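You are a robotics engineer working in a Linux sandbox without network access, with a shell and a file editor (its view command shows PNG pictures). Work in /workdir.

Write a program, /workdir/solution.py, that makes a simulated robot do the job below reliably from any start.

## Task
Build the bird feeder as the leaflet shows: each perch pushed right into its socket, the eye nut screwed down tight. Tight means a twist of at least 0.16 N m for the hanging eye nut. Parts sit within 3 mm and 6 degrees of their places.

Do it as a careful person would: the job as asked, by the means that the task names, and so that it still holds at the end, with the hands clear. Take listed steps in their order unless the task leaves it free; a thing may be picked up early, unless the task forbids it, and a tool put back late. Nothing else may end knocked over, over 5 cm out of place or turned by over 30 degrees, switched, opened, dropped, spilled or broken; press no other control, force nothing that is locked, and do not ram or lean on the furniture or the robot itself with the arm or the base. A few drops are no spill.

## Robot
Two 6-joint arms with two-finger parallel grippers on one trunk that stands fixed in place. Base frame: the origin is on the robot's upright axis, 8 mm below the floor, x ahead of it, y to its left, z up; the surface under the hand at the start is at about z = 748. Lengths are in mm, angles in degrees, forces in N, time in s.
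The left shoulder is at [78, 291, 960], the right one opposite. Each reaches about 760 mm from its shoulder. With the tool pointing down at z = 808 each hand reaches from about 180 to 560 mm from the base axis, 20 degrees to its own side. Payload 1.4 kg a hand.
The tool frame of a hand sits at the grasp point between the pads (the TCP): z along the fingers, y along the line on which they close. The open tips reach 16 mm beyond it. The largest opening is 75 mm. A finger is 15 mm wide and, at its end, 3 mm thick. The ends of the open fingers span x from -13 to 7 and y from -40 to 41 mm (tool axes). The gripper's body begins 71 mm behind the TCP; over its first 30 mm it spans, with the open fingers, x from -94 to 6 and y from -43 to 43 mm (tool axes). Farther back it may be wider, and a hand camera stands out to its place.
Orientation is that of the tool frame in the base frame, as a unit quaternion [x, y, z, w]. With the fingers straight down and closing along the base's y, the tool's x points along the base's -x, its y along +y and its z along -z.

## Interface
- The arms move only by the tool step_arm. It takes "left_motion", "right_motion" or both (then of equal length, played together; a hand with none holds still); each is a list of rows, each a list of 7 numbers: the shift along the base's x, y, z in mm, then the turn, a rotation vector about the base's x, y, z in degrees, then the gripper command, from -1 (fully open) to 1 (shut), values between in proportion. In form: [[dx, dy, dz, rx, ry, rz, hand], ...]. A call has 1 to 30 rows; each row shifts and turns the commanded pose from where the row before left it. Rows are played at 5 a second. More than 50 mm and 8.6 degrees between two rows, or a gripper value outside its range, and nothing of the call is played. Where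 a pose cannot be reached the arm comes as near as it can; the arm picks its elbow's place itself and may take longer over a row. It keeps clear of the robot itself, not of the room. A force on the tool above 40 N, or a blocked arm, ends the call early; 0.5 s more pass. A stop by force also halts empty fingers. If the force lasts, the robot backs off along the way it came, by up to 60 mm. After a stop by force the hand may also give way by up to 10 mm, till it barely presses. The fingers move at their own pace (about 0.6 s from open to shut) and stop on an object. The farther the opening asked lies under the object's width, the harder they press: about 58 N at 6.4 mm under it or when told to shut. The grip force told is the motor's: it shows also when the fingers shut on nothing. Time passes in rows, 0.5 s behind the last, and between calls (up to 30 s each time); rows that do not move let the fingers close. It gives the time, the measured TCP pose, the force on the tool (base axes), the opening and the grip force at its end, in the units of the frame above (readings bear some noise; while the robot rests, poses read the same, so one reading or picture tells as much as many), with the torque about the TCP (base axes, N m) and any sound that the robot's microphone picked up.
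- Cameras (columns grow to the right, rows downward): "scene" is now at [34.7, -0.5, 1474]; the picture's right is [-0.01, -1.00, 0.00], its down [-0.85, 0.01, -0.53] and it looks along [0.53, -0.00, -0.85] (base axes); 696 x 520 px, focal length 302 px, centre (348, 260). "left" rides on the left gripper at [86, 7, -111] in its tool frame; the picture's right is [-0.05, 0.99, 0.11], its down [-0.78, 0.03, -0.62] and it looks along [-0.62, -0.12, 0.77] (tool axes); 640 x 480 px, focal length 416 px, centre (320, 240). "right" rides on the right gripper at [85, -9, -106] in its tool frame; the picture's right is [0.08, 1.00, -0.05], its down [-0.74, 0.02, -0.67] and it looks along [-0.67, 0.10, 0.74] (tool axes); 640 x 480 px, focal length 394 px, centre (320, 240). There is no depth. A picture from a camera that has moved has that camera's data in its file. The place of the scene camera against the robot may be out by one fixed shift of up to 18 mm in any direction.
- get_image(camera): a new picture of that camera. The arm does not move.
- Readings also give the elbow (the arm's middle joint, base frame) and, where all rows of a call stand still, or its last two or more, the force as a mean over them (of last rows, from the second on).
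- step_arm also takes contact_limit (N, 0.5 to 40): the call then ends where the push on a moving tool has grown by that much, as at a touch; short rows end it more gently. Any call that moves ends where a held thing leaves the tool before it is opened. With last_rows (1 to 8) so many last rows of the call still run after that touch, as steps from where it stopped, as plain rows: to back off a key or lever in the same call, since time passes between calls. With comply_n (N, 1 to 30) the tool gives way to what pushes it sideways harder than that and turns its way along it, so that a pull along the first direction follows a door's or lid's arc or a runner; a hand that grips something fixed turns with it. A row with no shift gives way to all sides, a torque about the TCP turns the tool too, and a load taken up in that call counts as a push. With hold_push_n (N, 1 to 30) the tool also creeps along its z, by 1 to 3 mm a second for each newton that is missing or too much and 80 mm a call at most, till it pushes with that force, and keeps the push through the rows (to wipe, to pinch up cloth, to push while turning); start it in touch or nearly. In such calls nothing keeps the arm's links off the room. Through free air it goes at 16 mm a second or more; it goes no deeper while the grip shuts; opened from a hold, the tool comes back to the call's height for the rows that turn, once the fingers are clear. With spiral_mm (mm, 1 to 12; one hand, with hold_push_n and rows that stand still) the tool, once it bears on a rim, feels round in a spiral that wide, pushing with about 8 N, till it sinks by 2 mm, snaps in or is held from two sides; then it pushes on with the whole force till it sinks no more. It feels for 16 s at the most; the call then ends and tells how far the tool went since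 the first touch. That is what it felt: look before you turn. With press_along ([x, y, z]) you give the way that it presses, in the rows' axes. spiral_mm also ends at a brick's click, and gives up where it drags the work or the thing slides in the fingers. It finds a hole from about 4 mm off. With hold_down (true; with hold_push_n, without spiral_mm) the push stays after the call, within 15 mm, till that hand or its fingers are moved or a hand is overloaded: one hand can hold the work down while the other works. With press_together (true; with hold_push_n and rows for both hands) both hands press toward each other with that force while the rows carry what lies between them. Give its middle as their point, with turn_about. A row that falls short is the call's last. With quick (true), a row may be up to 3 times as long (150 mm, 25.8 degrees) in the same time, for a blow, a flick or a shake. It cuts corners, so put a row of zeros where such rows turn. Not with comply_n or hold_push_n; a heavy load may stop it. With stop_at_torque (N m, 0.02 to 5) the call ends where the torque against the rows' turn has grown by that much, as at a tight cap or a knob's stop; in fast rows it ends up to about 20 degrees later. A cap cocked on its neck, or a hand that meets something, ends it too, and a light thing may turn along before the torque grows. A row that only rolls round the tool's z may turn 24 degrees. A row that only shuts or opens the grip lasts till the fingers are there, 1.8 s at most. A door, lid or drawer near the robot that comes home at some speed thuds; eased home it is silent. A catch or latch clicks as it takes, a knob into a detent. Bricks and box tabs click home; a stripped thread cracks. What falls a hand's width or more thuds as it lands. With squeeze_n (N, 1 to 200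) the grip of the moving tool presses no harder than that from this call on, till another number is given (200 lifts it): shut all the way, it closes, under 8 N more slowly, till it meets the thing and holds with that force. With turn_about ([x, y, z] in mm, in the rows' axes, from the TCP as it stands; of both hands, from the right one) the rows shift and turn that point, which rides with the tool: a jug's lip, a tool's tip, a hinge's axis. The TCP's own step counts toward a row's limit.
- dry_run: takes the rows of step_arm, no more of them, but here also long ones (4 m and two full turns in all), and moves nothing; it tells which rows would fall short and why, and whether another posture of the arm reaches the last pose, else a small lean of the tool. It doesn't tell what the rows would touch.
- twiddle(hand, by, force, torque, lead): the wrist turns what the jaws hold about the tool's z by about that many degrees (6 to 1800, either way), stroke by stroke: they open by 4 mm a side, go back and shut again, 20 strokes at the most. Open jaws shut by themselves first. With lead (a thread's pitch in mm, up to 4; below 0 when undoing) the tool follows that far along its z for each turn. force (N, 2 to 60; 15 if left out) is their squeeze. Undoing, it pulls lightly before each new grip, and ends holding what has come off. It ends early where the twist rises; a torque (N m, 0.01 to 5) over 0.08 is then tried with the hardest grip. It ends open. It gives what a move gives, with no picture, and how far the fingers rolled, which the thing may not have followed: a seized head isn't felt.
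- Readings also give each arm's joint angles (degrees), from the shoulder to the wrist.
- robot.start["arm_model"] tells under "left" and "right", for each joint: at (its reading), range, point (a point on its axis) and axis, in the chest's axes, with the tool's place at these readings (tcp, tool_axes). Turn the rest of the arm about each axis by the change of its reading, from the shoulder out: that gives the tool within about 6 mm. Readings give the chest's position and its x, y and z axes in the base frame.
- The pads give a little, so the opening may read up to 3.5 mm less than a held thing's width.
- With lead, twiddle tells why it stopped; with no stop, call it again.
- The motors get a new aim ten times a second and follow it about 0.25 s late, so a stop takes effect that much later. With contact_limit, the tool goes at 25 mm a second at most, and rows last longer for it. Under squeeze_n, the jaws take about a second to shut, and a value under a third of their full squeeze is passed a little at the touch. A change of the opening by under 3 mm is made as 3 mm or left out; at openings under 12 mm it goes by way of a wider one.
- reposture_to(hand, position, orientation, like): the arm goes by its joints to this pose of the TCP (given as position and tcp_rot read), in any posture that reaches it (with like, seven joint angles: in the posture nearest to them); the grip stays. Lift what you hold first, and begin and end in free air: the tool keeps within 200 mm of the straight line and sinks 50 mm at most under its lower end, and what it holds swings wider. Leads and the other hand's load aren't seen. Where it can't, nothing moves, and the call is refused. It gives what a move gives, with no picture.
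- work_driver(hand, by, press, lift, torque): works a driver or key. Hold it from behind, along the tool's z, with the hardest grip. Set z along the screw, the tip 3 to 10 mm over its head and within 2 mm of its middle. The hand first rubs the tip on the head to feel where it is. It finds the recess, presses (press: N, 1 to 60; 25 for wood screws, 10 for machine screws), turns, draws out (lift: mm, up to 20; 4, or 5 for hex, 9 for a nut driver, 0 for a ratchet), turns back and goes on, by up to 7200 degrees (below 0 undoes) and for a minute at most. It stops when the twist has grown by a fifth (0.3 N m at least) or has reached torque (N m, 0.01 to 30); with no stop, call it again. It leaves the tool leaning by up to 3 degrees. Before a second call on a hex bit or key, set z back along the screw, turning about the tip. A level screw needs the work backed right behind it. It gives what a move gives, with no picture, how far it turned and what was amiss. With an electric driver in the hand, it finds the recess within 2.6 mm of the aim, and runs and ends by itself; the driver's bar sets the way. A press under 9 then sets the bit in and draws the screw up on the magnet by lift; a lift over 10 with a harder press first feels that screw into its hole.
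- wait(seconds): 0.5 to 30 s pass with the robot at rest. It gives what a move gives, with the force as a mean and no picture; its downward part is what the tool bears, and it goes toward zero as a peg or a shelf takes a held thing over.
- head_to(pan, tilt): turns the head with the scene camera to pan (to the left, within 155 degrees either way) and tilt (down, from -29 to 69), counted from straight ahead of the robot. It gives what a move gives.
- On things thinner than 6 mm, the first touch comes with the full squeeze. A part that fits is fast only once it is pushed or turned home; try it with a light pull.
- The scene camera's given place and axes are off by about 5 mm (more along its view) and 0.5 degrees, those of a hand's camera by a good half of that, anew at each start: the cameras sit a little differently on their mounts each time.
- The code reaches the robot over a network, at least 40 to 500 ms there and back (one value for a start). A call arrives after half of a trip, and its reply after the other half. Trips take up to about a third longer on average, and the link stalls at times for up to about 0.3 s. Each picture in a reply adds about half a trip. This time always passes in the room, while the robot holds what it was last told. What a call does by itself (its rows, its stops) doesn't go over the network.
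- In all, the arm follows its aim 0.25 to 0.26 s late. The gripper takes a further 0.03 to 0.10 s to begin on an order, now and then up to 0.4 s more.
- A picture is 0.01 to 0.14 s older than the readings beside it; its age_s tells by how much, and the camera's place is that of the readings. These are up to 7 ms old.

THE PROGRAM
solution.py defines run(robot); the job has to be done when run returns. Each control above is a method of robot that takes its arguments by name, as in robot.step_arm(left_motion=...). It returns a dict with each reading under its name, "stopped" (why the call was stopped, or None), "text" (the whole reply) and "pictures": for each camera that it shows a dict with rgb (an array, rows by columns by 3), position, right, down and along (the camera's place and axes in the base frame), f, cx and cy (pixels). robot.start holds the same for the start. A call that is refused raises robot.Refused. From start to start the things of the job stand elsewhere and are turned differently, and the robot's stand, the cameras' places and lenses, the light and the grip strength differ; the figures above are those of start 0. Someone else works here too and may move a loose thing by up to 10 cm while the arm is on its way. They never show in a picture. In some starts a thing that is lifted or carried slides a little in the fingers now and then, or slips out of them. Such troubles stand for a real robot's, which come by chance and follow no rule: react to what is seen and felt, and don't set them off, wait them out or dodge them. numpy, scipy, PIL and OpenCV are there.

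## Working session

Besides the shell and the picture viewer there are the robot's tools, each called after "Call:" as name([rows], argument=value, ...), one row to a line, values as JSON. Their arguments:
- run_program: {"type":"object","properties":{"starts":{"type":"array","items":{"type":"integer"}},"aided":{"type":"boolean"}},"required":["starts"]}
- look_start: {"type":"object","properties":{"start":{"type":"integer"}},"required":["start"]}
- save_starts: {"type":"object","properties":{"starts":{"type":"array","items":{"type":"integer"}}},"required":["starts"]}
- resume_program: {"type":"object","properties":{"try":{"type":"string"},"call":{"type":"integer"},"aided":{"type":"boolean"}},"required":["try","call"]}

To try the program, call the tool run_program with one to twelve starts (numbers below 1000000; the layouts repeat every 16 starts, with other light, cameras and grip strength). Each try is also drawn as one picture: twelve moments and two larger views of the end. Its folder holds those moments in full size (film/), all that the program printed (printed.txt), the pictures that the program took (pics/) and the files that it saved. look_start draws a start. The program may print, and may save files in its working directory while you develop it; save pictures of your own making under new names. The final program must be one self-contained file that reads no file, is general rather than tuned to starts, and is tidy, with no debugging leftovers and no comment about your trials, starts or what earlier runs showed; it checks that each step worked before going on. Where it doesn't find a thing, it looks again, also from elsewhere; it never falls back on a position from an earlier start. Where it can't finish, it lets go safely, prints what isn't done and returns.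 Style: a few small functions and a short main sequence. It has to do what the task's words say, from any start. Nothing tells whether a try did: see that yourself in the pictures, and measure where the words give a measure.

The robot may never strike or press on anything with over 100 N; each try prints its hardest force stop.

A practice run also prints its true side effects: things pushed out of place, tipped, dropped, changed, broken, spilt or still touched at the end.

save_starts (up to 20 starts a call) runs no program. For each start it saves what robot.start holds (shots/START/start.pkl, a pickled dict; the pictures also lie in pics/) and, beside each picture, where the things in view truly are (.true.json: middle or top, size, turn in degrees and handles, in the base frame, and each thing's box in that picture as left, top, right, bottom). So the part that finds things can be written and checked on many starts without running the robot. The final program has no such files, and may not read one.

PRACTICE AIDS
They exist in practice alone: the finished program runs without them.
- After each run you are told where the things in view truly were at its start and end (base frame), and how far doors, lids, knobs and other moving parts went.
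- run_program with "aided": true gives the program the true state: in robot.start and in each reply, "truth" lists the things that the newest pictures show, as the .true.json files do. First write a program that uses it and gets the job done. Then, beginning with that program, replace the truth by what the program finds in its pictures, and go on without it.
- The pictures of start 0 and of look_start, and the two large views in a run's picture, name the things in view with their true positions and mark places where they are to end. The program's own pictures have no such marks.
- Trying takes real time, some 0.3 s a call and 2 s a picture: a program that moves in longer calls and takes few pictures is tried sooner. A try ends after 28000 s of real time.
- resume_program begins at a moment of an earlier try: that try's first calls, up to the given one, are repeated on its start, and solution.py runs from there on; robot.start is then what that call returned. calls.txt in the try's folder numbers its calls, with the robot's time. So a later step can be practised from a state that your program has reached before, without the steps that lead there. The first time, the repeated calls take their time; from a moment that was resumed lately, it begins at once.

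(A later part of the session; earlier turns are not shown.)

```bash
cd /workdir && cat src/d_arm.py src/e_vision.py src/f_world.py
```

```text
# ---------------------------------------------------------------- the arms

JOINT_AXES = np.array([Z, Y, Y, Y, X, Z])
JOINT_SHIFTS = np.array([(0, 0, 0), (20, 0, 0), (0, 0, 264), (-60, 0, 245), (0, 0, 74), (0, 0, 0)])
JOINT_LIMITS = np.array([(-140, -85, 18, -88, -88, -118), (140, 118, 170, 88, 88, 118)])
WRIST_TO_TCP = pose((44, 0, 166.4))
MASSES = [(1, (0, 0, 132), 1.3), (2, (-30, 0, 122), 1.0), (3, (0, 0, 37), 0.4), (5, (4, 0, 66), 1.0)]
BACKLASH = np.array([0.12, 0, 0, 0, 0.06, 0.02])
JOINT_PLAY = (0.06, 0.05, 0.06, 0.1, 0.1, 0.1)
STIFFNESS = np.array([80, 80, 80, 10, 10, 10]) * RAD * 1000
WIDE_OPEN = 75


def link_frames(shoulder, joints):
    """The frames of the six links and of the tool."""
    frames = [shoulder]
    for i in range(6):
        frames.append(frames[-1] @ pose(JOINT_SHIFTS[i], np.multiply.outer(joints[..., i], JOINT_AXES[i])))
    return frames[1:] + [frames[-1] @ WRIST_TO_TCP]


def joint_angles(shoulder, tools):
    """Joint angles for tool poses, and by how many mm each pose lies inside the arm's reach."""
    wrist = inv(shoulder) @ tools @ inv(WRIST_TO_TCP)
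    pan = azimuth(origin(wrist))
    planar = spin(Z, -pan) @ wrist
    euler = Rotation.from_matrix(planar[..., :3, :3].reshape(-1, 3, 3)).as_euler("YXZ", degrees=True)
    pitch, yaw, roll = (angle.reshape(np.shape(pan)) for angle in euler.T)
    out = planar[..., 0, 3] - 20 - 74 * np.sin(pitch * RAD)
    up = planar[..., 2, 3] - 74 * np.cos(pitch * RAD)
    upper, fore, span = 264, np.hypot(60, 245), np.hypot(out, up)
    bend = np.arccos(np.clip((span ** 2 - upper ** 2 - fore ** 2) / (2 * upper * fore), -1, 1))
    lift = (np.arctan2(out, up) - np.arctan2(fore * np.sin(bend), upper + fore * np.cos(bend))) / RAD
    elbow = (bend + np.arctan2(60, 245)) / RAD
    return np.stack([pan, lift, elbow, wrap(pitch - lift - elbow), yaw, roll], -1), upper + fore - span


def gravity_torques(joints):
    frames = link_frames(np.eye(4), joints)
    torques = np.zeros(np.shape(joints))
    for link, centre, mass in MASSES:
        for i in range(1, min(link, 4) + 1):
            lever = apply(frames[link], np.array(centre)) - origin(frames[i])
            torques[..., i] += (np.cross(lever, -0.0098 * mass * Z) * (frames[i][..., :3, :3] @ JOINT_AXES[i])).sum(-1)
    return torques


def levers(frames, point):
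    """How fast each joint moves the point, in mm a radian."""
    return np.stack([np.cross(frame[..., :3, :3] @ axis, point - origin(frame))
                     for frame, axis in zip(frames, JOINT_AXES)], -2)


def yielding(joints, force):
    """By how much the joints' commands must lead for the tool to exert this force."""
    frames = link_frames(np.eye(4), joints)
    return (levers(frames, origin(frames[-1])) * force[..., None, :]).sum(-1) / STIFFNESS


class Lag(Belief):
    """Learns how far the soft joints stay behind their commands, from weight and from friction."""
    LOCAL = np.array([0.03, 0.1, 0.1, 0.2, 0.1, 0.06])
    SCATTER = np.array([0.3, 0.4, 0.6, 0.7, 0.5, 0.5])

    def __init__(self):
        super().__init__(24)
        self.local = self.add(self.LOCAL)
        self.add([0, 0.04, 0.03, 0.2, 0.2, 0] + [0.06] * 6 + [0, 0.015, 0, 0, 0, 0])
        self.mean[12:] = [0.22, 0.2, 0.2, 0.35, 0.35, 0.3] + [0, 0.06, 0.04, 0, 0, 0]

    def terms(self, joints, sides):
        torques = gravity_torques(joints)
        return np.stack(np.broadcast_arrays(1, torques, sides, sides * abs(torques)), -2)

    def predict(self, joints, sides):
        """The lag at these angles for joints that slide upward (side 1) or downward (-1)."""
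        return (self.terms(joints, sides) * self.mean.reshape(4, 6)).sum(-2)

    def learn(self, joints, sides, lag, noise):
        misfit = lag - self.predict(joints, sides)
        self.observe(np.hstack([np.diag(term) for term in self.terms(joints, sides)]), misfit.clip(-1, 1),
                     noise * self.SCATTER)


def camera_pose(picture):
    axes = Rotation.from_matrix(np.transpose([picture[key] for key in ("right", "down", "along")]))
    return pose(picture["position"], axes.as_rotvec() / RAD)


class Arm:
    """One arm: what it reads, what it was told, and where its links truly are."""

    def __init__(self, belief, name, start):
        self.belief, self.name, self.load, self.posture = belief, name, None, None
        self.mount = pose((60, 300 if name == "left" else -300, 960))
        self.shoulder = Frame(belief, None, self.mount, (9, 9, 9, 0.5, 0.9, 0.3))
        self.offsets = belief.add((0.5, 0.7, 0.7, 2.5, 2.5, 2.5))
        self.sag = belief.add((0, 0.03, 0.03, 0.25, 0.3, 0))
        belief.mean[self.sag] = (0, 0.05, 0.03, 0.3, 0.5, 0)
        self.play = belief.add(JOINT_PLAY)
        self.aim = self.reading(start)
        self.joints, self.slack, self.lag = joint_angles(self.mount, self.aim)[0], np.zeros(6), Lag()
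        self.command, self.force, self.grip, self.opening = self.joints, np.zeros(3), WIDE_OPEN, WIDE_OPEN
        self.camera_mount = inv(self.aim) @ camera_pose(start["pictures"][name])
        self.camera = Frame(belief, self, self.pose() @ self.camera_mount, (2, 2, 2, 0.3, 0.3, 0.3))

    def reading(self, reply):
        return quaternion_pose(reply[self.name + "_position"], reply[self.name + "_tcp_rot"])

    def follow(self, tool):
        """Takes in a new reading of the tool's pose."""
        joints = joint_angles(self.mount, tool)[0]
        self.slack = np.clip(self.slack - (joints - self.joints), -BACKLASH, BACKLASH)
        self.belief.fade(self.play, JOINT_PLAY, np.exp(-norm(joints - self.joints) / 25))
        self.lag.fade(self.lag.local, Lag.LOCAL, np.exp(-norm(joints - self.joints) / 150))
        self.joints = joints

    def errors(self, joints):
        mean = self.belief.mean
        return mean[self.offsets] + mean[self.sag] * gravity_torques(joints) + mean[self.play] + self.slack

    def links(self, joints):
        return link_frames(self.shoulder.pose(), joints + self.errors(joints))

    def pose(self):
        return self.links(self.joints)[-1]

    def jacobian(self):
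        result = self.shoulder.jacobian()
        twists = np.array([adjoint(link)[:, 3:] @ axis for link, axis in zip(self.links(self.joints), JOINT_AXES)]).T
        result[:, self.offsets] = result[:, self.play] = twists
        result[:, self.sag] = twists * gravity_torques(self.joints)
        return result

    def solve(self, tools):
        """The readings at which the tool truly has these poses, and the room to the arm's limits."""
        joints, reach = joint_angles(self.shoulder.pose(), tools)
        joints = joints - self.errors(joints - self.errors(joints))
        room = np.minimum(joints - JOINT_LIMITS[0], JOINT_LIMITS[1] - joints).min(-1)
        return joints, np.minimum(room, reach)

    def pieces(self, joints, opening):
        """The convex pieces of arm and hand with their frames; the four finger pieces come first."""
        links = self.links(joints)
        tool = links[-1]
        jaws = [tool @ np.diag([1, side, 1, 1]) @ slide(Y, opening / 2) for side in (1, -1)]
        return ([(hull, jaw) for hull in FINGER for jaw in jaws] + [(hull, tool) for hull in PALM + [BOOM]]
                + [(LENS, tool @ self.camera_mount), (WRIST, links[3]), (FOREARM, links[2]), (UPPER_ARM, links[1])])


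# ---------------------------------------------------------------- fitting parts to pictures

GAMMA = 1.6
EDGE_COLOURS = np.array([(0.2, 0.3, 0.1), (-1.5, 1.5, 0), (0, 1, -1)], np.float32)


def sample(image, pixels):
    pixels = pixels.astype(np.float32)
    return cv2.remap(image, pixels[..., 0], pixels[..., 1], cv2.INTER_LINEAR, borderMode=cv2.BORDER_REPLICATE)


class View:
    """A picture, the camera that took it, and where the robot blocks the sight."""

    def __init__(self, world, picture, camera):
        self.world, self.camera, self.rgb = world, camera, picture["rgb"]
        self.focal, self.centre = picture["f"], np.array([picture["cx"], picture["cy"]]) - 0.5
        self.light = cv2.GaussianBlur(self.rgb.astype(np.float32) ** GAMMA, (0, 0), 0.7)
        self.robot_depth = self.draw_robot()

    def project(self, local):
        return local[..., :2] / np.maximum(local[..., 2:], 1) * self.focal + self.centre

    def draw_robot(self):
        depth = np.full(self.rgb.shape[:2], np.inf, np.float32)
        eye, outlines = inv(self.camera.pose()), []
        for arm in self.world.arms:
            pieces = arm.pieces(arm.joints, arm.opening)
            for hull, frame in pieces[:5] if arm.camera is self.camera else pieces:
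                corners = apply(eye @ frame, hull.corners)
                if corners[:, 2].max() > 20:
                    outlines.append((corners[:, 2].min(), self.project(corners).clip(-3000, 3000)))
        for near, pixels in sorted(outlines, key=lambda outline: -outline[0]):
            cv2.fillConvexPoly(depth, cv2.convexHull(pixels.astype(np.int32)), float(near))
        return cv2.erode(depth, np.ones((9, 9), np.uint8))

    def edges(self, part):
        """The rows of the part's edges that should show in this picture."""
        camera, shape = self.camera.pose(), part.shape()
        eye = apply(inv(shape), origin(camera))
        step = np.clip(4 * norm(eye - CLOUDS[part.kind], axis=1).min() / self.focal, 1.2, 5)
        rows = np.vstack([solid.edges(eye, step) for solid in SHAPES[part.kind]])
        local = apply(inv(camera) @ shape, rows[:, :3])
        pixels = self.project(local)
        keep = (local[:, 2] > 40) & (pixels > 4).all(1) & (pixels < np.array(self.rgb.shape[1::-1]) - 5).all(1)
        if not (part.kind == "perch" and part.parent is self.camera.parent):
            keep[keep] = self.robot_depth[tuple(pixels[keep, ::-1].astype(int).T)] > local[keep, 2]
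        for other in self.world.parts:
            if keep.any() and (other.kind != "tube" or other is part):
                back = inv(other.shape())
                for solid in SHAPES[other.kind]:
                    keep[keep] = ~solid.hides(apply(back @ shape, rows[keep, :3]), apply(back, origin(camera)))
        return rows[keep]

    def outline(self, part, rows):
        """Pixels, outward normals and pixel motion (per shift, turn and growth of the part) of edge rows."""
        shape = inv(self.camera.pose()) @ part.shape()
        local, scale = apply(shape, rows[:, :3]), self.world.scale
        optics = np.concatenate([np.tile(np.eye(2), (len(rows), 1, 1)), -(local[:, :2] / local[:, 2:])[..., None]], 2)
        moves = optics * self.focal / local[:, 2, None, None] @ shape[:3, :3]
        tangents, outward = (np.einsum("nij,nj->ni", moves, rows[:, k:k + 3]) for k in (3, 6))
        normals = unit(tangents[:, ::-1] * (1, -1))
        normals *= np.where((normals * outward).sum(1, keepdims=True) < 0, -1, 1)
        motion = [moves / scale, np.cross(rows[:, None, :3], moves) * RAD, moves @ rows[:, :3, None] / scale]
        return self.project(local), normals, np.concatenate(motion, 2)

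    def profiles(self, pixels, normals, reach):
        """Edge strength along each normal, at half-pixel steps from -reach to reach."""
        steps = np.arange(-reach - 0.5, reach + 0.6, 0.5)
        line = pixels[:, None] + steps[:, None] * normals[:, None]
        sideways = normals[:, None, ::-1] * (1, -1)
        light = np.mean([sample(self.light, line + offset * sideways) for offset in (-1.5, 0, 1.5)], 0)
        level = (cv2.blur(light, (35, 1)) ** (1 / GAMMA) + 15) ** GAMMA
        return norm((light[:, 2:] - light[:, :-2]) / level[:, 1:-1] @ EDGE_COLOURS.T, axis=2) / GAMMA

    def match(self, pixels, normals, reach):
        """The offset to the best edge near each pixel, and the trust in it."""
        strength = self.profiles(pixels, normals, reach + 1)
        steps = np.arange(-reach - 0.5, reach + 0.6, 0.5)
        before, middle, after = strength[:, :-2], strength[:, 1:-1], strength[:, 2:]
        peaks = ((middle >= before) & (middle > after)) * middle
        best = np.arange(len(pixels)), (np.minimum(peaks, 0.12) * np.exp(-(steps / reach) ** 2)).argmax(1)
        bend = np.minimum(before - 2 * middle + after, -1e-9)[best]
        offsets = steps[best[1]] + np.clip(0.25 * (before - after)[best] / bend, -0.5, 0.5)
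        return offsets, np.clip(peaks[best] / 0.04 - 0.4, 0, 1)

    def contrast(self, pixels, normals, width):
        """How evenly the inside of each outline differs in colour from its outside."""
        free = np.isinf(self.robot_depth).astype(np.float32)[..., None]
        tones = np.log(self.rgb.astype(np.float32) + 12)
        tones = np.dstack([tones - 0.7 * tones.mean(2, keepdims=True), free]) * free
        size = int(width) * 2 + 1
        blurred = cv2.blur(tones, (size, size))
        inner, outer = (sample(blurred, pixels + side * width * normals) for side in (-1, 1))
        steps = inner[..., :3] * outer[..., 3:] - outer[..., :3] * inner[..., 3:]
        return norm((steps / (norm(steps, axis=-1, keepdims=True) + 0.2)).mean(1), axis=-1)


def relative_jacobian(view, part):
    """How shift, turn and growth of a part against a camera depend on the belief."""
    motion = inv(adjoint(part.pose())) @ (part.jacobian() - view.camera.jacobian())
    return np.vstack([motion, np.eye(motion.shape[1])[view.world.growth]])


def search(view, part, rows, jacobian):
    """Tries poses all over the part's uncertainty and moves the mean to the one that fits best."""
    belief, rng = view.world.belief, view.world.rng
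    values, vectors = np.linalg.eigh(jacobian @ belief.cov @ jacobian.T)
    root = vectors * np.sqrt(np.maximum(values, 0))
    pixels, normals, motion = view.outline(part, rows[::len(rows) // 150 + 1])
    motion = motion @ root
    across = np.einsum("ni,nij->nj", normals, motion)
    stiffness, axes = np.linalg.eigh(across.T @ across / len(across))
    spread = np.sqrt(np.maximum(stiffness, 1e-9))
    best, blur = np.zeros(7), 1.3 * spread.max()
    while blur > 0.8:
        steps = (rng.normal(size=(900, 7)) * np.minimum(1.3, blur / spread)) @ axes.T
        tries = best + np.vstack([np.zeros(7), steps])
        if blur > 9 and part.kind != "perch" and np.ptp(pixels, axis=0).min() > 25:
            rim = rows[::len(rows) // 150 + 1, 9] > 0
            shifted = pixels[rim] + np.einsum("nij,kj->kni", motion[rim], tries)
            scores = view.contrast(shifted, normals[rim], blur / 4)
        else:
            reach = int(3 * blur + 2)
            strength = np.minimum(view.profiles(pixels + motion @ best, normals, reach), 0.1) * 10
            strength = cv2.GaussianBlur(strength.astype(np.float32), (0, 1), max(blur / 3, 0.8))
            columns = np.rint(2 * ((tries - best) @ across.T + reach)).astype(int).clip(0, 4 * reach)
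            scores = strength[np.arange(len(pixels)), columns].mean(1)
        best = tries[(scores * (1 - 0.006 * (tries ** 2).sum(1))).argmax()]
        blur /= 2
    belief.mean = belief.mean + belief.cov @ jacobian.T @ np.linalg.pinv(root, 1e-5).T @ best


def refine(view, part, rows, jacobian, prior):
    """Pulls the part's edges onto the picture's. Gives the information gained and the share that fits.

    Blur may swell or shrink a silhouette by a part of a pixel, which is fitted along."""
    belief, swelling = view.world.belief, 0
    for reach in (3, 2, 2, 2):
        pixels, normals, motion = view.outline(part, rows)
        offsets, trust = view.match(pixels, normals, reach)
        misfits = offsets - swelling * rows[:, 9]
        weights = trust / (1 + (misfits / (0.3 * reach)) ** 2)
        weights *= 6 * min(1, 25 / (weights.sum() + 1e-9))
        slopes = np.c_[np.einsum("ni,nij->nj", normals, motion), rows[:, 9]]
        normal, pulls = slopes.T @ (slopes * weights[:, None]), slopes.T @ (weights * offsets)
        coupling, before = normal[:7, 7] / (normal[7, 7] + 10), belief.mean
        information, pull = normal[:7, :7] - np.outer(coupling, normal[7, :7]), pulls[:7] - coupling * pulls[7]
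        belief.mean = prior + belief.gain(jacobian, information) @ (pull + information @ jacobian @ (before - prior))
        swelling = pulls[7] / (normal[7, 7] + 10) - coupling @ jacobian @ (belief.mean - before)
    return information, np.average((abs(misfits) < 1) * trust, weights=(1 + 2 * rows[:, 9]) * (0.5 + trust))


def fit(view, part):
    """Updates the belief from one part in one picture, and gives the share of its edges that fit.

    None: it is out of sight. 0: it is not where it was expected."""
    belief, prior = view.world.belief, view.world.belief.mean
    rows = view.edges(part)
    if rows[:, 9].sum() < 20:
        return None
    jacobian = relative_jacobian(view, part)
    search(view, part, rows, jacobian)
    rows = view.edges(part)
    if rows[:, 9].sum() >= 20:
        information, share = refine(view, part, rows, jacobian, prior)
        step = jacobian @ (belief.mean - prior)
        surprise = step @ np.linalg.pinv(jacobian @ belief.cov @ jacobian.T, 1e-10) @ step
        trace(view, part, rows, share, surprise)
        if share > 0.5 and surprise < 40:
            belief.tighten(jacobian, information)
            return share
    belief.mean = prior
    return 0


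# ---------------------------------------------------------------- the robot in its room

KIT = ["base", "roof", "ring", "ring", "lid", "cone", "tube", "tube", "nut"] + ["perch"] * 4


class World:
    """The robot's controls together with all that is known about the room."""

    def __init__(self, robot):
        self.robot, self.belief, self.rng = robot, Belief(), np.random.default_rng(0)
        self.growth = self.belief.add([0.04])[0]
        self.table = Frame(self.belief, None, slide(Z, 745), (0, 0, 7, 0, 0, 0))
        self.arms = [Arm(self.belief, name, robot.start) for name in ("left", "right")]
        self.head = Frame(self.belief, None, camera_pose(robot.start["pictures"]["scene"]), (10, 10, 12, 0.6, 0.6, 0.6))
        self.parts, self.stack, self.missing = [], [], [Part(self, kind, np.eye(4), np.zeros(6)) for kind in KIT]
        self.fixtures, self.grain, self.line = PLATFORM, None, 90
        self.area = ConvexHull(box((420, 620), (-300, 300))).equations

    @property
    def scale(self):
        return 1 + self.belief.mean[self.growth]

    @property
    def level(self):
        return origin(self.table.pose())[2]

    def other(self, arm):
        return self.arms[arm is self.arms[0]]

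    def loose(self, *kinds):
        """The parts, of any kind or of these, that lie on the table."""
        return [part for part in self.parts
                if part.parent is self.table and part not in self.stack and part.kind in (kinds or SHAPES)]

    def lose(self, part):
        self.parts.remove(part)
        self.missing.append(part)

    def call(self, control, **arguments):
        reply = getattr(self.robot, control)(**arguments)
        for arm in self.arms:
            arm.follow(arm.reading(reply))
            arm.opening, arm.posture = max(reply[arm.name + "_grip_width"], 0), reply[arm.name + "_joint angles"]
        return reply

    def view(self, arm=None):
        """A new picture from a hand's camera, or from the head's."""
        name = arm.name if arm else "scene"
        picture = self.robot.get_image(camera=name)["pictures"][name]
        if arm:
            arm.follow(camera_pose(picture) @ inv(arm.camera_mount))
        else:
            self.head.nominal = camera_pose(picture)
        return View(self, picture, arm.camera if arm else self.head)


def look(world, arm, parts=None):
    """Fits the parts, by default all, to a new picture and tells for each whether it was found."""
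    view = world.view(arm)
    return {part: fit(view, part) for part in (world.parts if parts is None else parts)}
```

```bash
cd /workdir && cat src/g_motion.py src/i_stack.py src/k_nut.py
```

```text
# ---------------------------------------------------------------- moving

def obstacles(world, arm, ignore=()):
    """Points on everything that an arm has to keep clear of."""
    other = world.other(arm)
    clouds = [part.cloud() for part in world.parts if part is not arm.load and part not in ignore]
    if other not in ignore:
        clouds += [apply(frame, hull.cloud) for hull, frame in other.pieces(other.joints, other.opening)]
    return np.vstack(clouds + [world.fixtures])


def clearance(world, arm, joints, points, opening=None, loaded=True):
    """The least distance of an arm from the points and the table, for each row of joint angles."""
    pieces = arm.pieces(joints, arm.opening if opening is None else opening)
    if arm.load and loaded:
        pieces.append((LOADS[arm.load.kind], pieces[4][1] @ arm.load.local()))
    gaps = [np.minimum(hull.distance(frames, points), apply(frames, hull.corners)[..., 2].min(1) - world.level)
            for hull, frames in pieces]
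    outward = (spin(Z, -joints[:, 0]) @ link_frames(np.eye(4), joints)[4])[:, 0, 3]
    return np.min(gaps + [outward - 70], 0)


def joint_line(start, goal, step=2.5):
    return np.linspace(start, goal, int(abs((goal - start) * (1, 1, 1, 0.6, 0.5, 0.4)).max() / step) + 2)


def find_path(world, arm, goal, margin=25):
    """Joint waypoints to the goal that keep a margin, as far as both ends allow it."""
    points, ends = obstacles(world, arm), np.array([arm.joints, goal])
    tight = np.minimum(clearance(world, arm, ends, points) - 3, margin)

    def free(start, end):
        line = joint_line(start, end)
        needed = np.minimum((tight + 0.8 * abs(line[:, None] - ends).max(2)).min(1), margin)
        return (clearance(world, arm, line, points) >= needed).all()

    if free(*ends):
        return [arm.joints, goal]
    trees = [[[end]] for end in ends]
    for attempt in range(400):
        near, far = trees[attempt % 2], trees[1 - attempt % 2]
        route = near[world.rng.integers(len(near))] if attempt > 20 else near[0]
        lean = np.array([0, -12, 0, 0, 0, 0]) + 0.2 * (far[0][0] - route[-1])
        step = world.rng.uniform(0.3, 1.2) * (lean + world.rng.normal(size=6) * (10, 12, 15, 15, 12, 12))
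        via = np.clip(route[-1] + step, *JOINT_LIMITS)
        if free(route[-1], via):
            near.append(route + [via])
            for rest in sorted(far, key=lambda rest: norm(rest[-1] - via))[:2]:
                if free(via, rest[-1]):
                    path = near[-1] + rest[::-1]
                    for i in range(len(path) - 2, 0, -1):
                        if free(path[i - 1], path[i + 1]):
                            del path[i]
                    return path[::-1] if attempt % 2 else path
    return None


def rows_to(arm, commands):
    """step_arm rows through joint commands, and the aim they end at. They are rounded as the robot rounds them."""
    rows, aim = [], arm.aim
    for goal in link_frames(arm.mount, np.clip(commands, *JOINT_LIMITS))[-1]:
        step = difference(goal, aim)
        rows.append(np.r_[step[:3].round(1), step[3:].round(2), 1 - 2 * arm.grip / WIDE_OPEN].tolist())
        aim = nudged(aim, np.array(rows[-1][:6]))
    return rows, aim


def subdivided(commands, counts):
    return np.vstack([np.linspace(a, b, count + 1)[1:] for a, b, count in zip(commands, commands[1:], counts)])


def compose(commands, forces):
    """Rows and final aim for each arm that goes through joint commands while its force goes over to a given one."""
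    lines, counts = {}, 1
    for arm, joints in commands.items():
        joints = np.vstack([arm.command, joints])
        lines[arm] = joints + yielding(joints, np.linspace(arm.force, forces.get(arm, arm.force), len(joints)))
        aims = link_frames(arm.mount, lines[arm])[-1]
        lengths = norm(difference(aims[1:], aims[:-1]).reshape(-1, 2, 3), axis=2)
        counts = np.maximum(counts, (lengths / (46, 8.1)).max(1).astype(int) + 1)
    return {arm: rows_to(arm, subdivided(line, counts)) for arm, line in lines.items()}


def play(world, commands, forces={}, **options):
    """Plays rows of joint commands, for one arm or for both."""
    motions = {}
    for arm, (rows, aim) in compose(commands, forces).items():
        motions[arm.name + "_motion"] = rows
        arm.aim, arm.command, arm.force = aim, commands[arm][-1], forces.get(arm, arm.force) * np.ones(3)
    for first in range(0, len(rows), 30):
        reply = world.call("step_arm", **{key: rows[first:first + 30] for key, rows in motions.items()}, **options)
        if reply["stopped"] or "out of reach" in reply["text"]:
            note("STOPPED", reply["stopped"], [line for line in reply["text"].splitlines() if "out of reach" in line])
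            for arm in commands:
                take_aim(world, arm)
            raise Trouble(f"a move ended early ({reply['stopped'] or 'out of reach'})")
    return reply


def take_aim(world, arm):
    """Makes the arm's aim known again after a stop: it is set to where the arm is."""
    here = link_frames(arm.mount, arm.joints)[-1]
    position, turn = origin(here).round(1), Rotation.from_matrix(here[:3, :3]).as_quat().round(3)
    arm.aim, arm.command, arm.force = quaternion_pose(position, turn), arm.joints, np.zeros(3)
    with suppress(world.robot.Refused):
        world.call("reposture_to", hand=arm.name, position=position.tolist(), orientation=turn.tolist(), like=arm.posture)


def bear(world, forces, rows=5):
    """Lets arms push, from where they are, with these forces, or with as much of them as the robot allows."""
    commands = {arm: np.linspace(arm.command, arm.joints + arm.lag.predict(arm.joints, 0), rows + 1)[1:] for arm in forces}
    while max(norm(force) for force in forces.values()) > 2.5:
        trial = world.robot.dry_run(**{arm.name + "_motion": plan[0] for arm, plan in compose(commands, forces).items()})
        if "short by" not in trial["text"]:
            break
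        note("DRY", trial["text"])
        forces = {arm: 0.8 * force for arm, force in forces.items()}
    play(world, commands, forces)


def set_jaws(world, arm, opening, **options):
    arm.grip = opening
    play(world, {arm: np.tile(arm.command, (2, 1))}, **options)


def paced(arm, line, pace, turn):
    """Thins a dense line of joint angles out to rows of at most that shift and turn, which start and end gently."""
    tools = link_frames(arm.mount, line)[-1]
    steps = difference(tools[1:], tools[:-1])
    progress = np.r_[0, np.cumsum(np.maximum(norm(steps[:, :3], axis=1) / pace, norm(steps[:, 3:], axis=1) / turn))]
    count = int(progress[-1] + 2)
    speeds = np.minimum(np.minimum(np.arange(count), np.arange(count)[::-1]) + 1, 2)
    where = np.cumsum(speeds) / speeds.sum() * progress[-1]
    return np.transpose([np.interp(where, progress, angles) for angles in line.T])


def led(arm, legs):
    """Commands that lead the joints along legs of rows, ahead of them by their lag, and the last leg's sides."""
    starts = [arm.joints] + [leg[-1] for leg in legs]
    sides = [np.clip((leg[-1] - start) / 0.15, -1, 1) for leg, start in zip(legs, starts)]
    return np.vstack([leg + arm.lag.predict(leg, side) for leg, side in zip(legs, sides)]), sides[-1]


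def move_freely(world, arm, commands, sides, noise):
    """Plays commands that should touch nothing, and learns from where the joints come to rest."""
    play(world, {arm: commands})
    lag = arm.command - arm.joints
    if abs(lag).max() > 3.5:
        note("LAG", lag)
        take_aim(world, arm)
        raise Trouble(f"the {arm.name} arm is held back")
    arm.lag.learn(arm.joints, sides, lag, noise)


def travel(world, arm, goal, polite=True):
    """Goes through free air to these joint angles. If polite, an idle arm that is in the way is parked first."""
    path = find_path(world, arm, goal)
    if not path and polite and world.other(arm).grip:
        hover(world, world.other(arm), polite=False)
        path = find_path(world, arm, goal)
    path = path or find_path(world, arm, goal, 12)
    if not path:
        raise Trouble(f"there is no free way for the {arm.name} arm")
    move_freely(world, arm, *led(arm, [paced(arm, joint_line(*leg), 40, 7.5) for leg in zip(path, path[1:])]), 1)


def straight(arm, tool, pace):
    """Legs of rows that take the tool straight to a true pose, at a pace in mm a row."""
    way = difference(tool, arm.pose())
    shares = np.linspace(0, 1, int(norm(way * (1, 1, 1, 3, 3, 3)) / 30) + 2)[1:, None]
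    line = arm.solve(nudged(np.array([arm.pose()] * len(shares)), shares * way))[0]
    rows = paced(arm, np.vstack([arm.joints, line]), pace, 6)
    return np.array_split(rows, min(len(shares), len(rows)))


def glide(world, arm, tool, pace=12):
    """Goes straight to a tool pose, to within a few millimetres."""
    return play(world, {arm: led(arm, straight(arm, tool, pace))[0]})


def tremor(count):
    """Offsets for so many rows that shake the joints loose from their friction, fading toward the end."""
    sizes = np.minimum(1.05 + 0.16 * np.arange(count), 2.5) * (-1) ** np.arange(count)
    return np.outer(np.r_[0, sizes[1:]][::-1], (0.25, 0.6, -0.45, 0.4, 0.4, 0.3))


def settle(world, arm, tool, tolerance=2, tries=3):
    """Goes straight and exactly to a tool pose, and tells by how much it is still off."""
    for _ in range(tries):
        line = straight(arm, tool, 8)
        goal = line[-1][-1]
        if norm(origin(tool) - origin(arm.pose())) > 10:
            approach, rest = led(arm, line)[0], np.tile(goal, (11, 1))
        else:
            approach, rest = np.zeros((0, 6)), np.vstack([np.linspace(arm.joints, goal, 5)] + [goal] * 9)
        move_freely(world, arm, np.vstack([approach, rest + arm.lag.predict(goal, 0) + tremor(len(rest))]), 0, 0.28)
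        error = norm(origin(tool) - origin(arm.pose()))
        note("settle", difference(tool, arm.pose()))
        if error < tolerance:
            break
    return error


def stir(world, arm, way, radius):
    """Shakes the tool round in a spiral across the way that it presses, so that its load finds a hole."""
    phase = np.linspace(0, 1, 30)
    offsets = spin(way, 900 * phase)[:, :3, :3] @ unit(np.cross(way, X + Z)) * radius * np.sin(np.pi * phase)[:, None]
    play(world, {arm: arm.command + arm.solve(pose(offsets) @ arm.pose())[0] - arm.joints + tremor(30)})


def hover(world, arm, outward=95, radius=220, polite=True):
    """Takes a hand above everything on the table; by default off to its side, where it hides nothing."""
    heading = outward if arm.name == "left" else -outward
    tool = arm.mount @ spin(Z, heading) @ pose((radius, 0, 105)) @ aimed(0, 20)
    travel(world, arm, joint_angles(arm.mount, tool)[0], polite)


SIGHT = 24


def viewpoints(world, arm, target, distances, elevations, points, margin=25):
    """Free joint angles from which the hand's camera sees the target, with their headings and elevations."""
    heading, distance, elevation = grid(np.arange(-130, 131, 10), distances, elevations)
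    sight = spin(Y, -SIGHT)[:3, 2]
    tools = pose(target) @ aimed(heading, 90 - SIGHT - elevation) @ slide(sight, -distance) @ pose(-origin(arm.camera_mount))
    joints, room = arm.solve(tools)
    keep = room > 5
    if keep.any():
        keep[keep] = clearance(world, arm, joints[keep], points, WIDE_OPEN) > margin
    return joints[keep], heading[keep], distance[keep], elevation[keep]


def body_cloud(arm, tools):
    """Points on the arm for each of the tool poses."""
    pieces = arm.pieces(arm.solve(np.array(tools))[0], WIDE_OPEN)
    return thinned(np.vstack([apply(frames, hull.cloud).reshape(-1, 3) for hull, frames in pieces]), 20)


def ease(world, arm, stages, points, opening, loaded=False):
    """How roomy each candidate is through all its stages (tool poses): above zero it can be done."""
    joints, room = zip(*(arm.solve(tools) for tools in stages))
    score = np.minimum(np.min(room, 0) - 3, 12)
    for stage in joints:
        good = score > 0
        if good.any():
            score[good] = np.minimum(score[good], clearance(world, arm, stage[good], points, opening, loaded))
    return score + 0.02 * np.minimum(np.min(room, 0), 40) * (score > 0)


def in_sight(eyes, target, points):
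    """Which of the eyes see the target past all the points."""
    ranges = np.arange(45, 185, 5)
    gaps = cKDTree(points).query(target + unit(eyes - target)[:, None] * ranges[:, None], distance_upper_bound=20)[0]
    return (gaps > 3 + 0.08 * ranges).all(1)


def stand_by(world, arm, target, bearing, keep_out=np.zeros((0, 3))):
    """Takes an arm to where its camera sees the target across the bearing, and clear of the keep_out points."""
    points = np.vstack([obstacles(world, arm), keep_out])
    joints, heading, distance, elevation = viewpoints(world, arm, target, (190, 240, 300, 390), (5, 20, 35, 55), points)
    if len(joints):
        eyes = origin(arm.links(joints)[-1] @ arm.camera_mount)
        across = norm(np.cross(unit(eyes - target), spin(Z, bearing)[:3, 0]), axis=1)
        clear = in_sight(eyes, target, np.vstack([obstacles(world, arm, [world.other(arm)]), keep_out]))
        scores = across ** 2 / distance * (1 - abs(elevation - 15) / 80) * (0.1 + clear)
        for i in np.argsort(-scores)[:3]:
            if find_path(world, arm, joints[i]):
                note("stand by", heading[i], distance[i], elevation[i], scores[i] * 200)
                return travel(world, arm, joints[i])
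    hover(world, arm)


def make_way(world, arm, keep_out):
    """Parks an arm if it is near the keep_out points."""
    if min(hull.distance(frames, keep_out) for hull, frames in arm.pieces(arm.joints[None], arm.opening)) < 40:
        hover(world, arm)


# ---------------------------------------------------------------- the stack on the rod

# The height of each part's foot in the stack; for the nut, where its thread begins.
SEATS = (0, 3.9, 4.7, 55.9, 99.3, 150.5, 192.8, 199.3, ROD_TOP - 8)
# Where the narrow bores begin over the foot, and how deep the wide parts reach into each other.
BORES, SPIGOT = {"cone": 0, "lid": 0, "roof": 19.9, "nut": 0}, 6.5


def on_rod(world, height):
    return pose(origin(world.stack[0].pose()) + height * world.scale * Z, world.line * Z)


def rod_stages(world, kind, seat):
    """A part's poses on its way from over the rod down to its seat."""
    return [on_rod(world, height) for height in np.linspace(ROD_TOP + 28 - BORES.get(kind, 0), seat, 4)]


def attend(world, arm, target, tools):
    """Goes to the first of the tool poses and lets the other arm watch the target from the side."""
    keep_out = body_cloud(arm, tools)
    make_way(world, world.other(arm), keep_out)
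    travel(world, arm, arm.solve(tools[0])[0])
    stand_by(world, world.other(arm), target, azimuth(target - origin(tools[-1] @ arm.camera_mount)), keep_out)


def stack(world, kind):
    """Puts the next part over the rod and on its seat."""
    base, seat = world.stack[0], SEATS[len(world.stack)]
    end = seat + 4 if kind == "nut" else seat
    part = min(world.loose(kind), key=lambda part: norm(origin(part.pose()) - origin(base.pose())))
    stages = rod_stages(world, kind, end)
    arm, grip = fetch(world, part, {arm: wanted_grips(world, arm, kind, stages, scenery(world, part)) for arm in world.arms})
    turn = best_turn(world, arm, stages, grip, scenery(world, part))
    focus = origin(on_rod(world, ROD_TOP - 10 if kind in BORES else seat + 15))
    attend(world, arm, focus, placing_poses(rod_stages(world, kind, end), turn @ inv(part.local())))
    watch(world, arm)
    meeting = ROD_TOP - BORES[kind] if kind in BORES else seat + SPIGOT
    if kind not in BORES:
        glide(world, arm, carrying(arm, on_rod(world, seat + 45) @ turn), 15)
        watch(world, arm)
    enter(world, arm, lambda: on_rod(world, meeting) @ turn, BORES.get(kind, 0) * Z, -Z, 1.2)
    if kind != "nut":
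        if kind in BORES:
            glide(world, arm, carrying(arm, on_rod(world, seat + 10) @ turn), 15)
        glide(world, arm, carrying(arm, on_rod(world, seat - 2) @ turn), 3)
        bear(world, {arm: -2 * Z}, 3)
        note("seat", difference(part.pose(), on_rod(world, seat) @ turn))
    release(world, arm, base, on_rod(world, seat) @ turn, (0.5, 0.5, 3, 2, 2, 3))
    base.loosen(NUDGE)
    for eye in world.arms:
        look(world, eye, world.stack + [part])
    error = difference(part.pose(), on_rod(world, seat) @ turn)
    note("PLACED", kind, error)
    if error[2] > 2 + end - seat or norm(error[3:5]) > 4:
        raise Trouble(f"the {kind} is not on its seat")
    part.put(base, raised(on_rod(world, seat), error[2]) @ turn @ spin(Z, error[5]), (0.6, 0.6, 0.5, 0.2, 0.2, 2))
    world.stack.append(part)


# ---------------------------------------------------------------- the eye nut

ROOF_TOP, EYE_OPENING, RIM_LEAD, TIGHT = 35.4, 50, 4, 0.25


def on_eye(world, heading):
    """Tool poses with the nut's eye between the jaws."""
    return pose(world.stack[-1].point(0, 0, 30)) @ crossing(heading, 68, 0, 13)


def stroke_start(world):
    """The arm and the heading from which a quarter turn clockwise is easiest."""
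    headings, plans = np.arange(-180, 180, 10), []
    for arm in world.arms:
        scores = ease(world, arm, placing_poses([np.eye(4)], on_eye(world, headings)), scenery(world, world.stack[-1]), EYE_OPENING)
        scores = np.min([np.roll(scores, shift) for shift in range(-1, 11)], 0)
        plans.append((scores.max(), arm, headings[scores.argmax()]))
    note("STROKES", [(round(plan[0], 2), plan[2]) for plan in plans])
    return max(plans, key=lambda plan: plan[0])[1:]


def firm_stroke(world, arm, start, end, twists):
    """Turns in short steps, pressing the base onto the table, and tells whether the nut became tight.

    twists gathers the readings; their median is what the joints' friction adds to them."""
    width = arm.opening
    bear(world, {arm: -15 * Z})
    for heading in np.linspace(start, end, int((start - end) / 7) + 2)[1:]:
        twists.append(glide(world, arm, on_eye(world, heading))[arm.name + "_torque"][2])
        note("twist", heading, twists[-1], arm.opening)
        if np.mean(twists[-2:]) > TIGHT + np.clip(np.median(twists), 0, 0.2) or arm.opening < width - 1.2:
            return True
    return False


def screw_down(world):
    """Turns the eye a quarter at a time, gripping its faces and its rim by turns, until it is tight."""
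    base, roof, nut = world.stack[0], *world.stack[-2:]
    arm, first = stroke_start(world)
    skew = (first - azimuth(nut.pose()[:3, 0])) % 180
    start, rim, twists = first - skew % 90, skew >= 90, []
    attend(world, arm, nut.point(0, 0, 0), [backed(on_eye(world, start), 70), *on_eye(world, first - np.array([0, 90, 45]))])
    set_jaws(world, arm, EYE_OPENING)
    for _ in range(32):
        for eye in world.arms:
            look(world, eye, [roof, nut])
        gap = nut.point(0, 0, 0)[2] - roof.point(0, 0, ROOF_TOP)[2]
        firm, lead = gap < 0.9 or len(twists) > 0, RIM_LEAD * rim
        settle(world, arm, on_eye(world, start + lead))
        set_jaws(world, arm, 0, squeeze_n=200 if firm else 20)
        note("STROKE", rim, gap, arm.opening)
        if firm:
            tight = firm_stroke(world, arm, start + lead, first - 90 + lead, twists)
        else:
            bear(world, {arm: -1.5 * Z}, 1)
            glide(world, arm, on_eye(world, first - 90 + lead))
        bear(world, {arm: 0}, 5 if firm else 1)
        set_jaws(world, arm, EYE_OPENING)
        if firm and tight:
            return glide(world, arm, backed(arm.pose(), 70))
        nut.put(base, pose(nut.point(0, 0, -0.25), (first - 90 * (not rim)) * Z), (0.3, 0.3, 0.5, 0.2, 0.2, 2))
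        base.loosen(NUDGE / 2)
        start, rim = first, not rim
    raise Trouble("the nut does not get tight")
```

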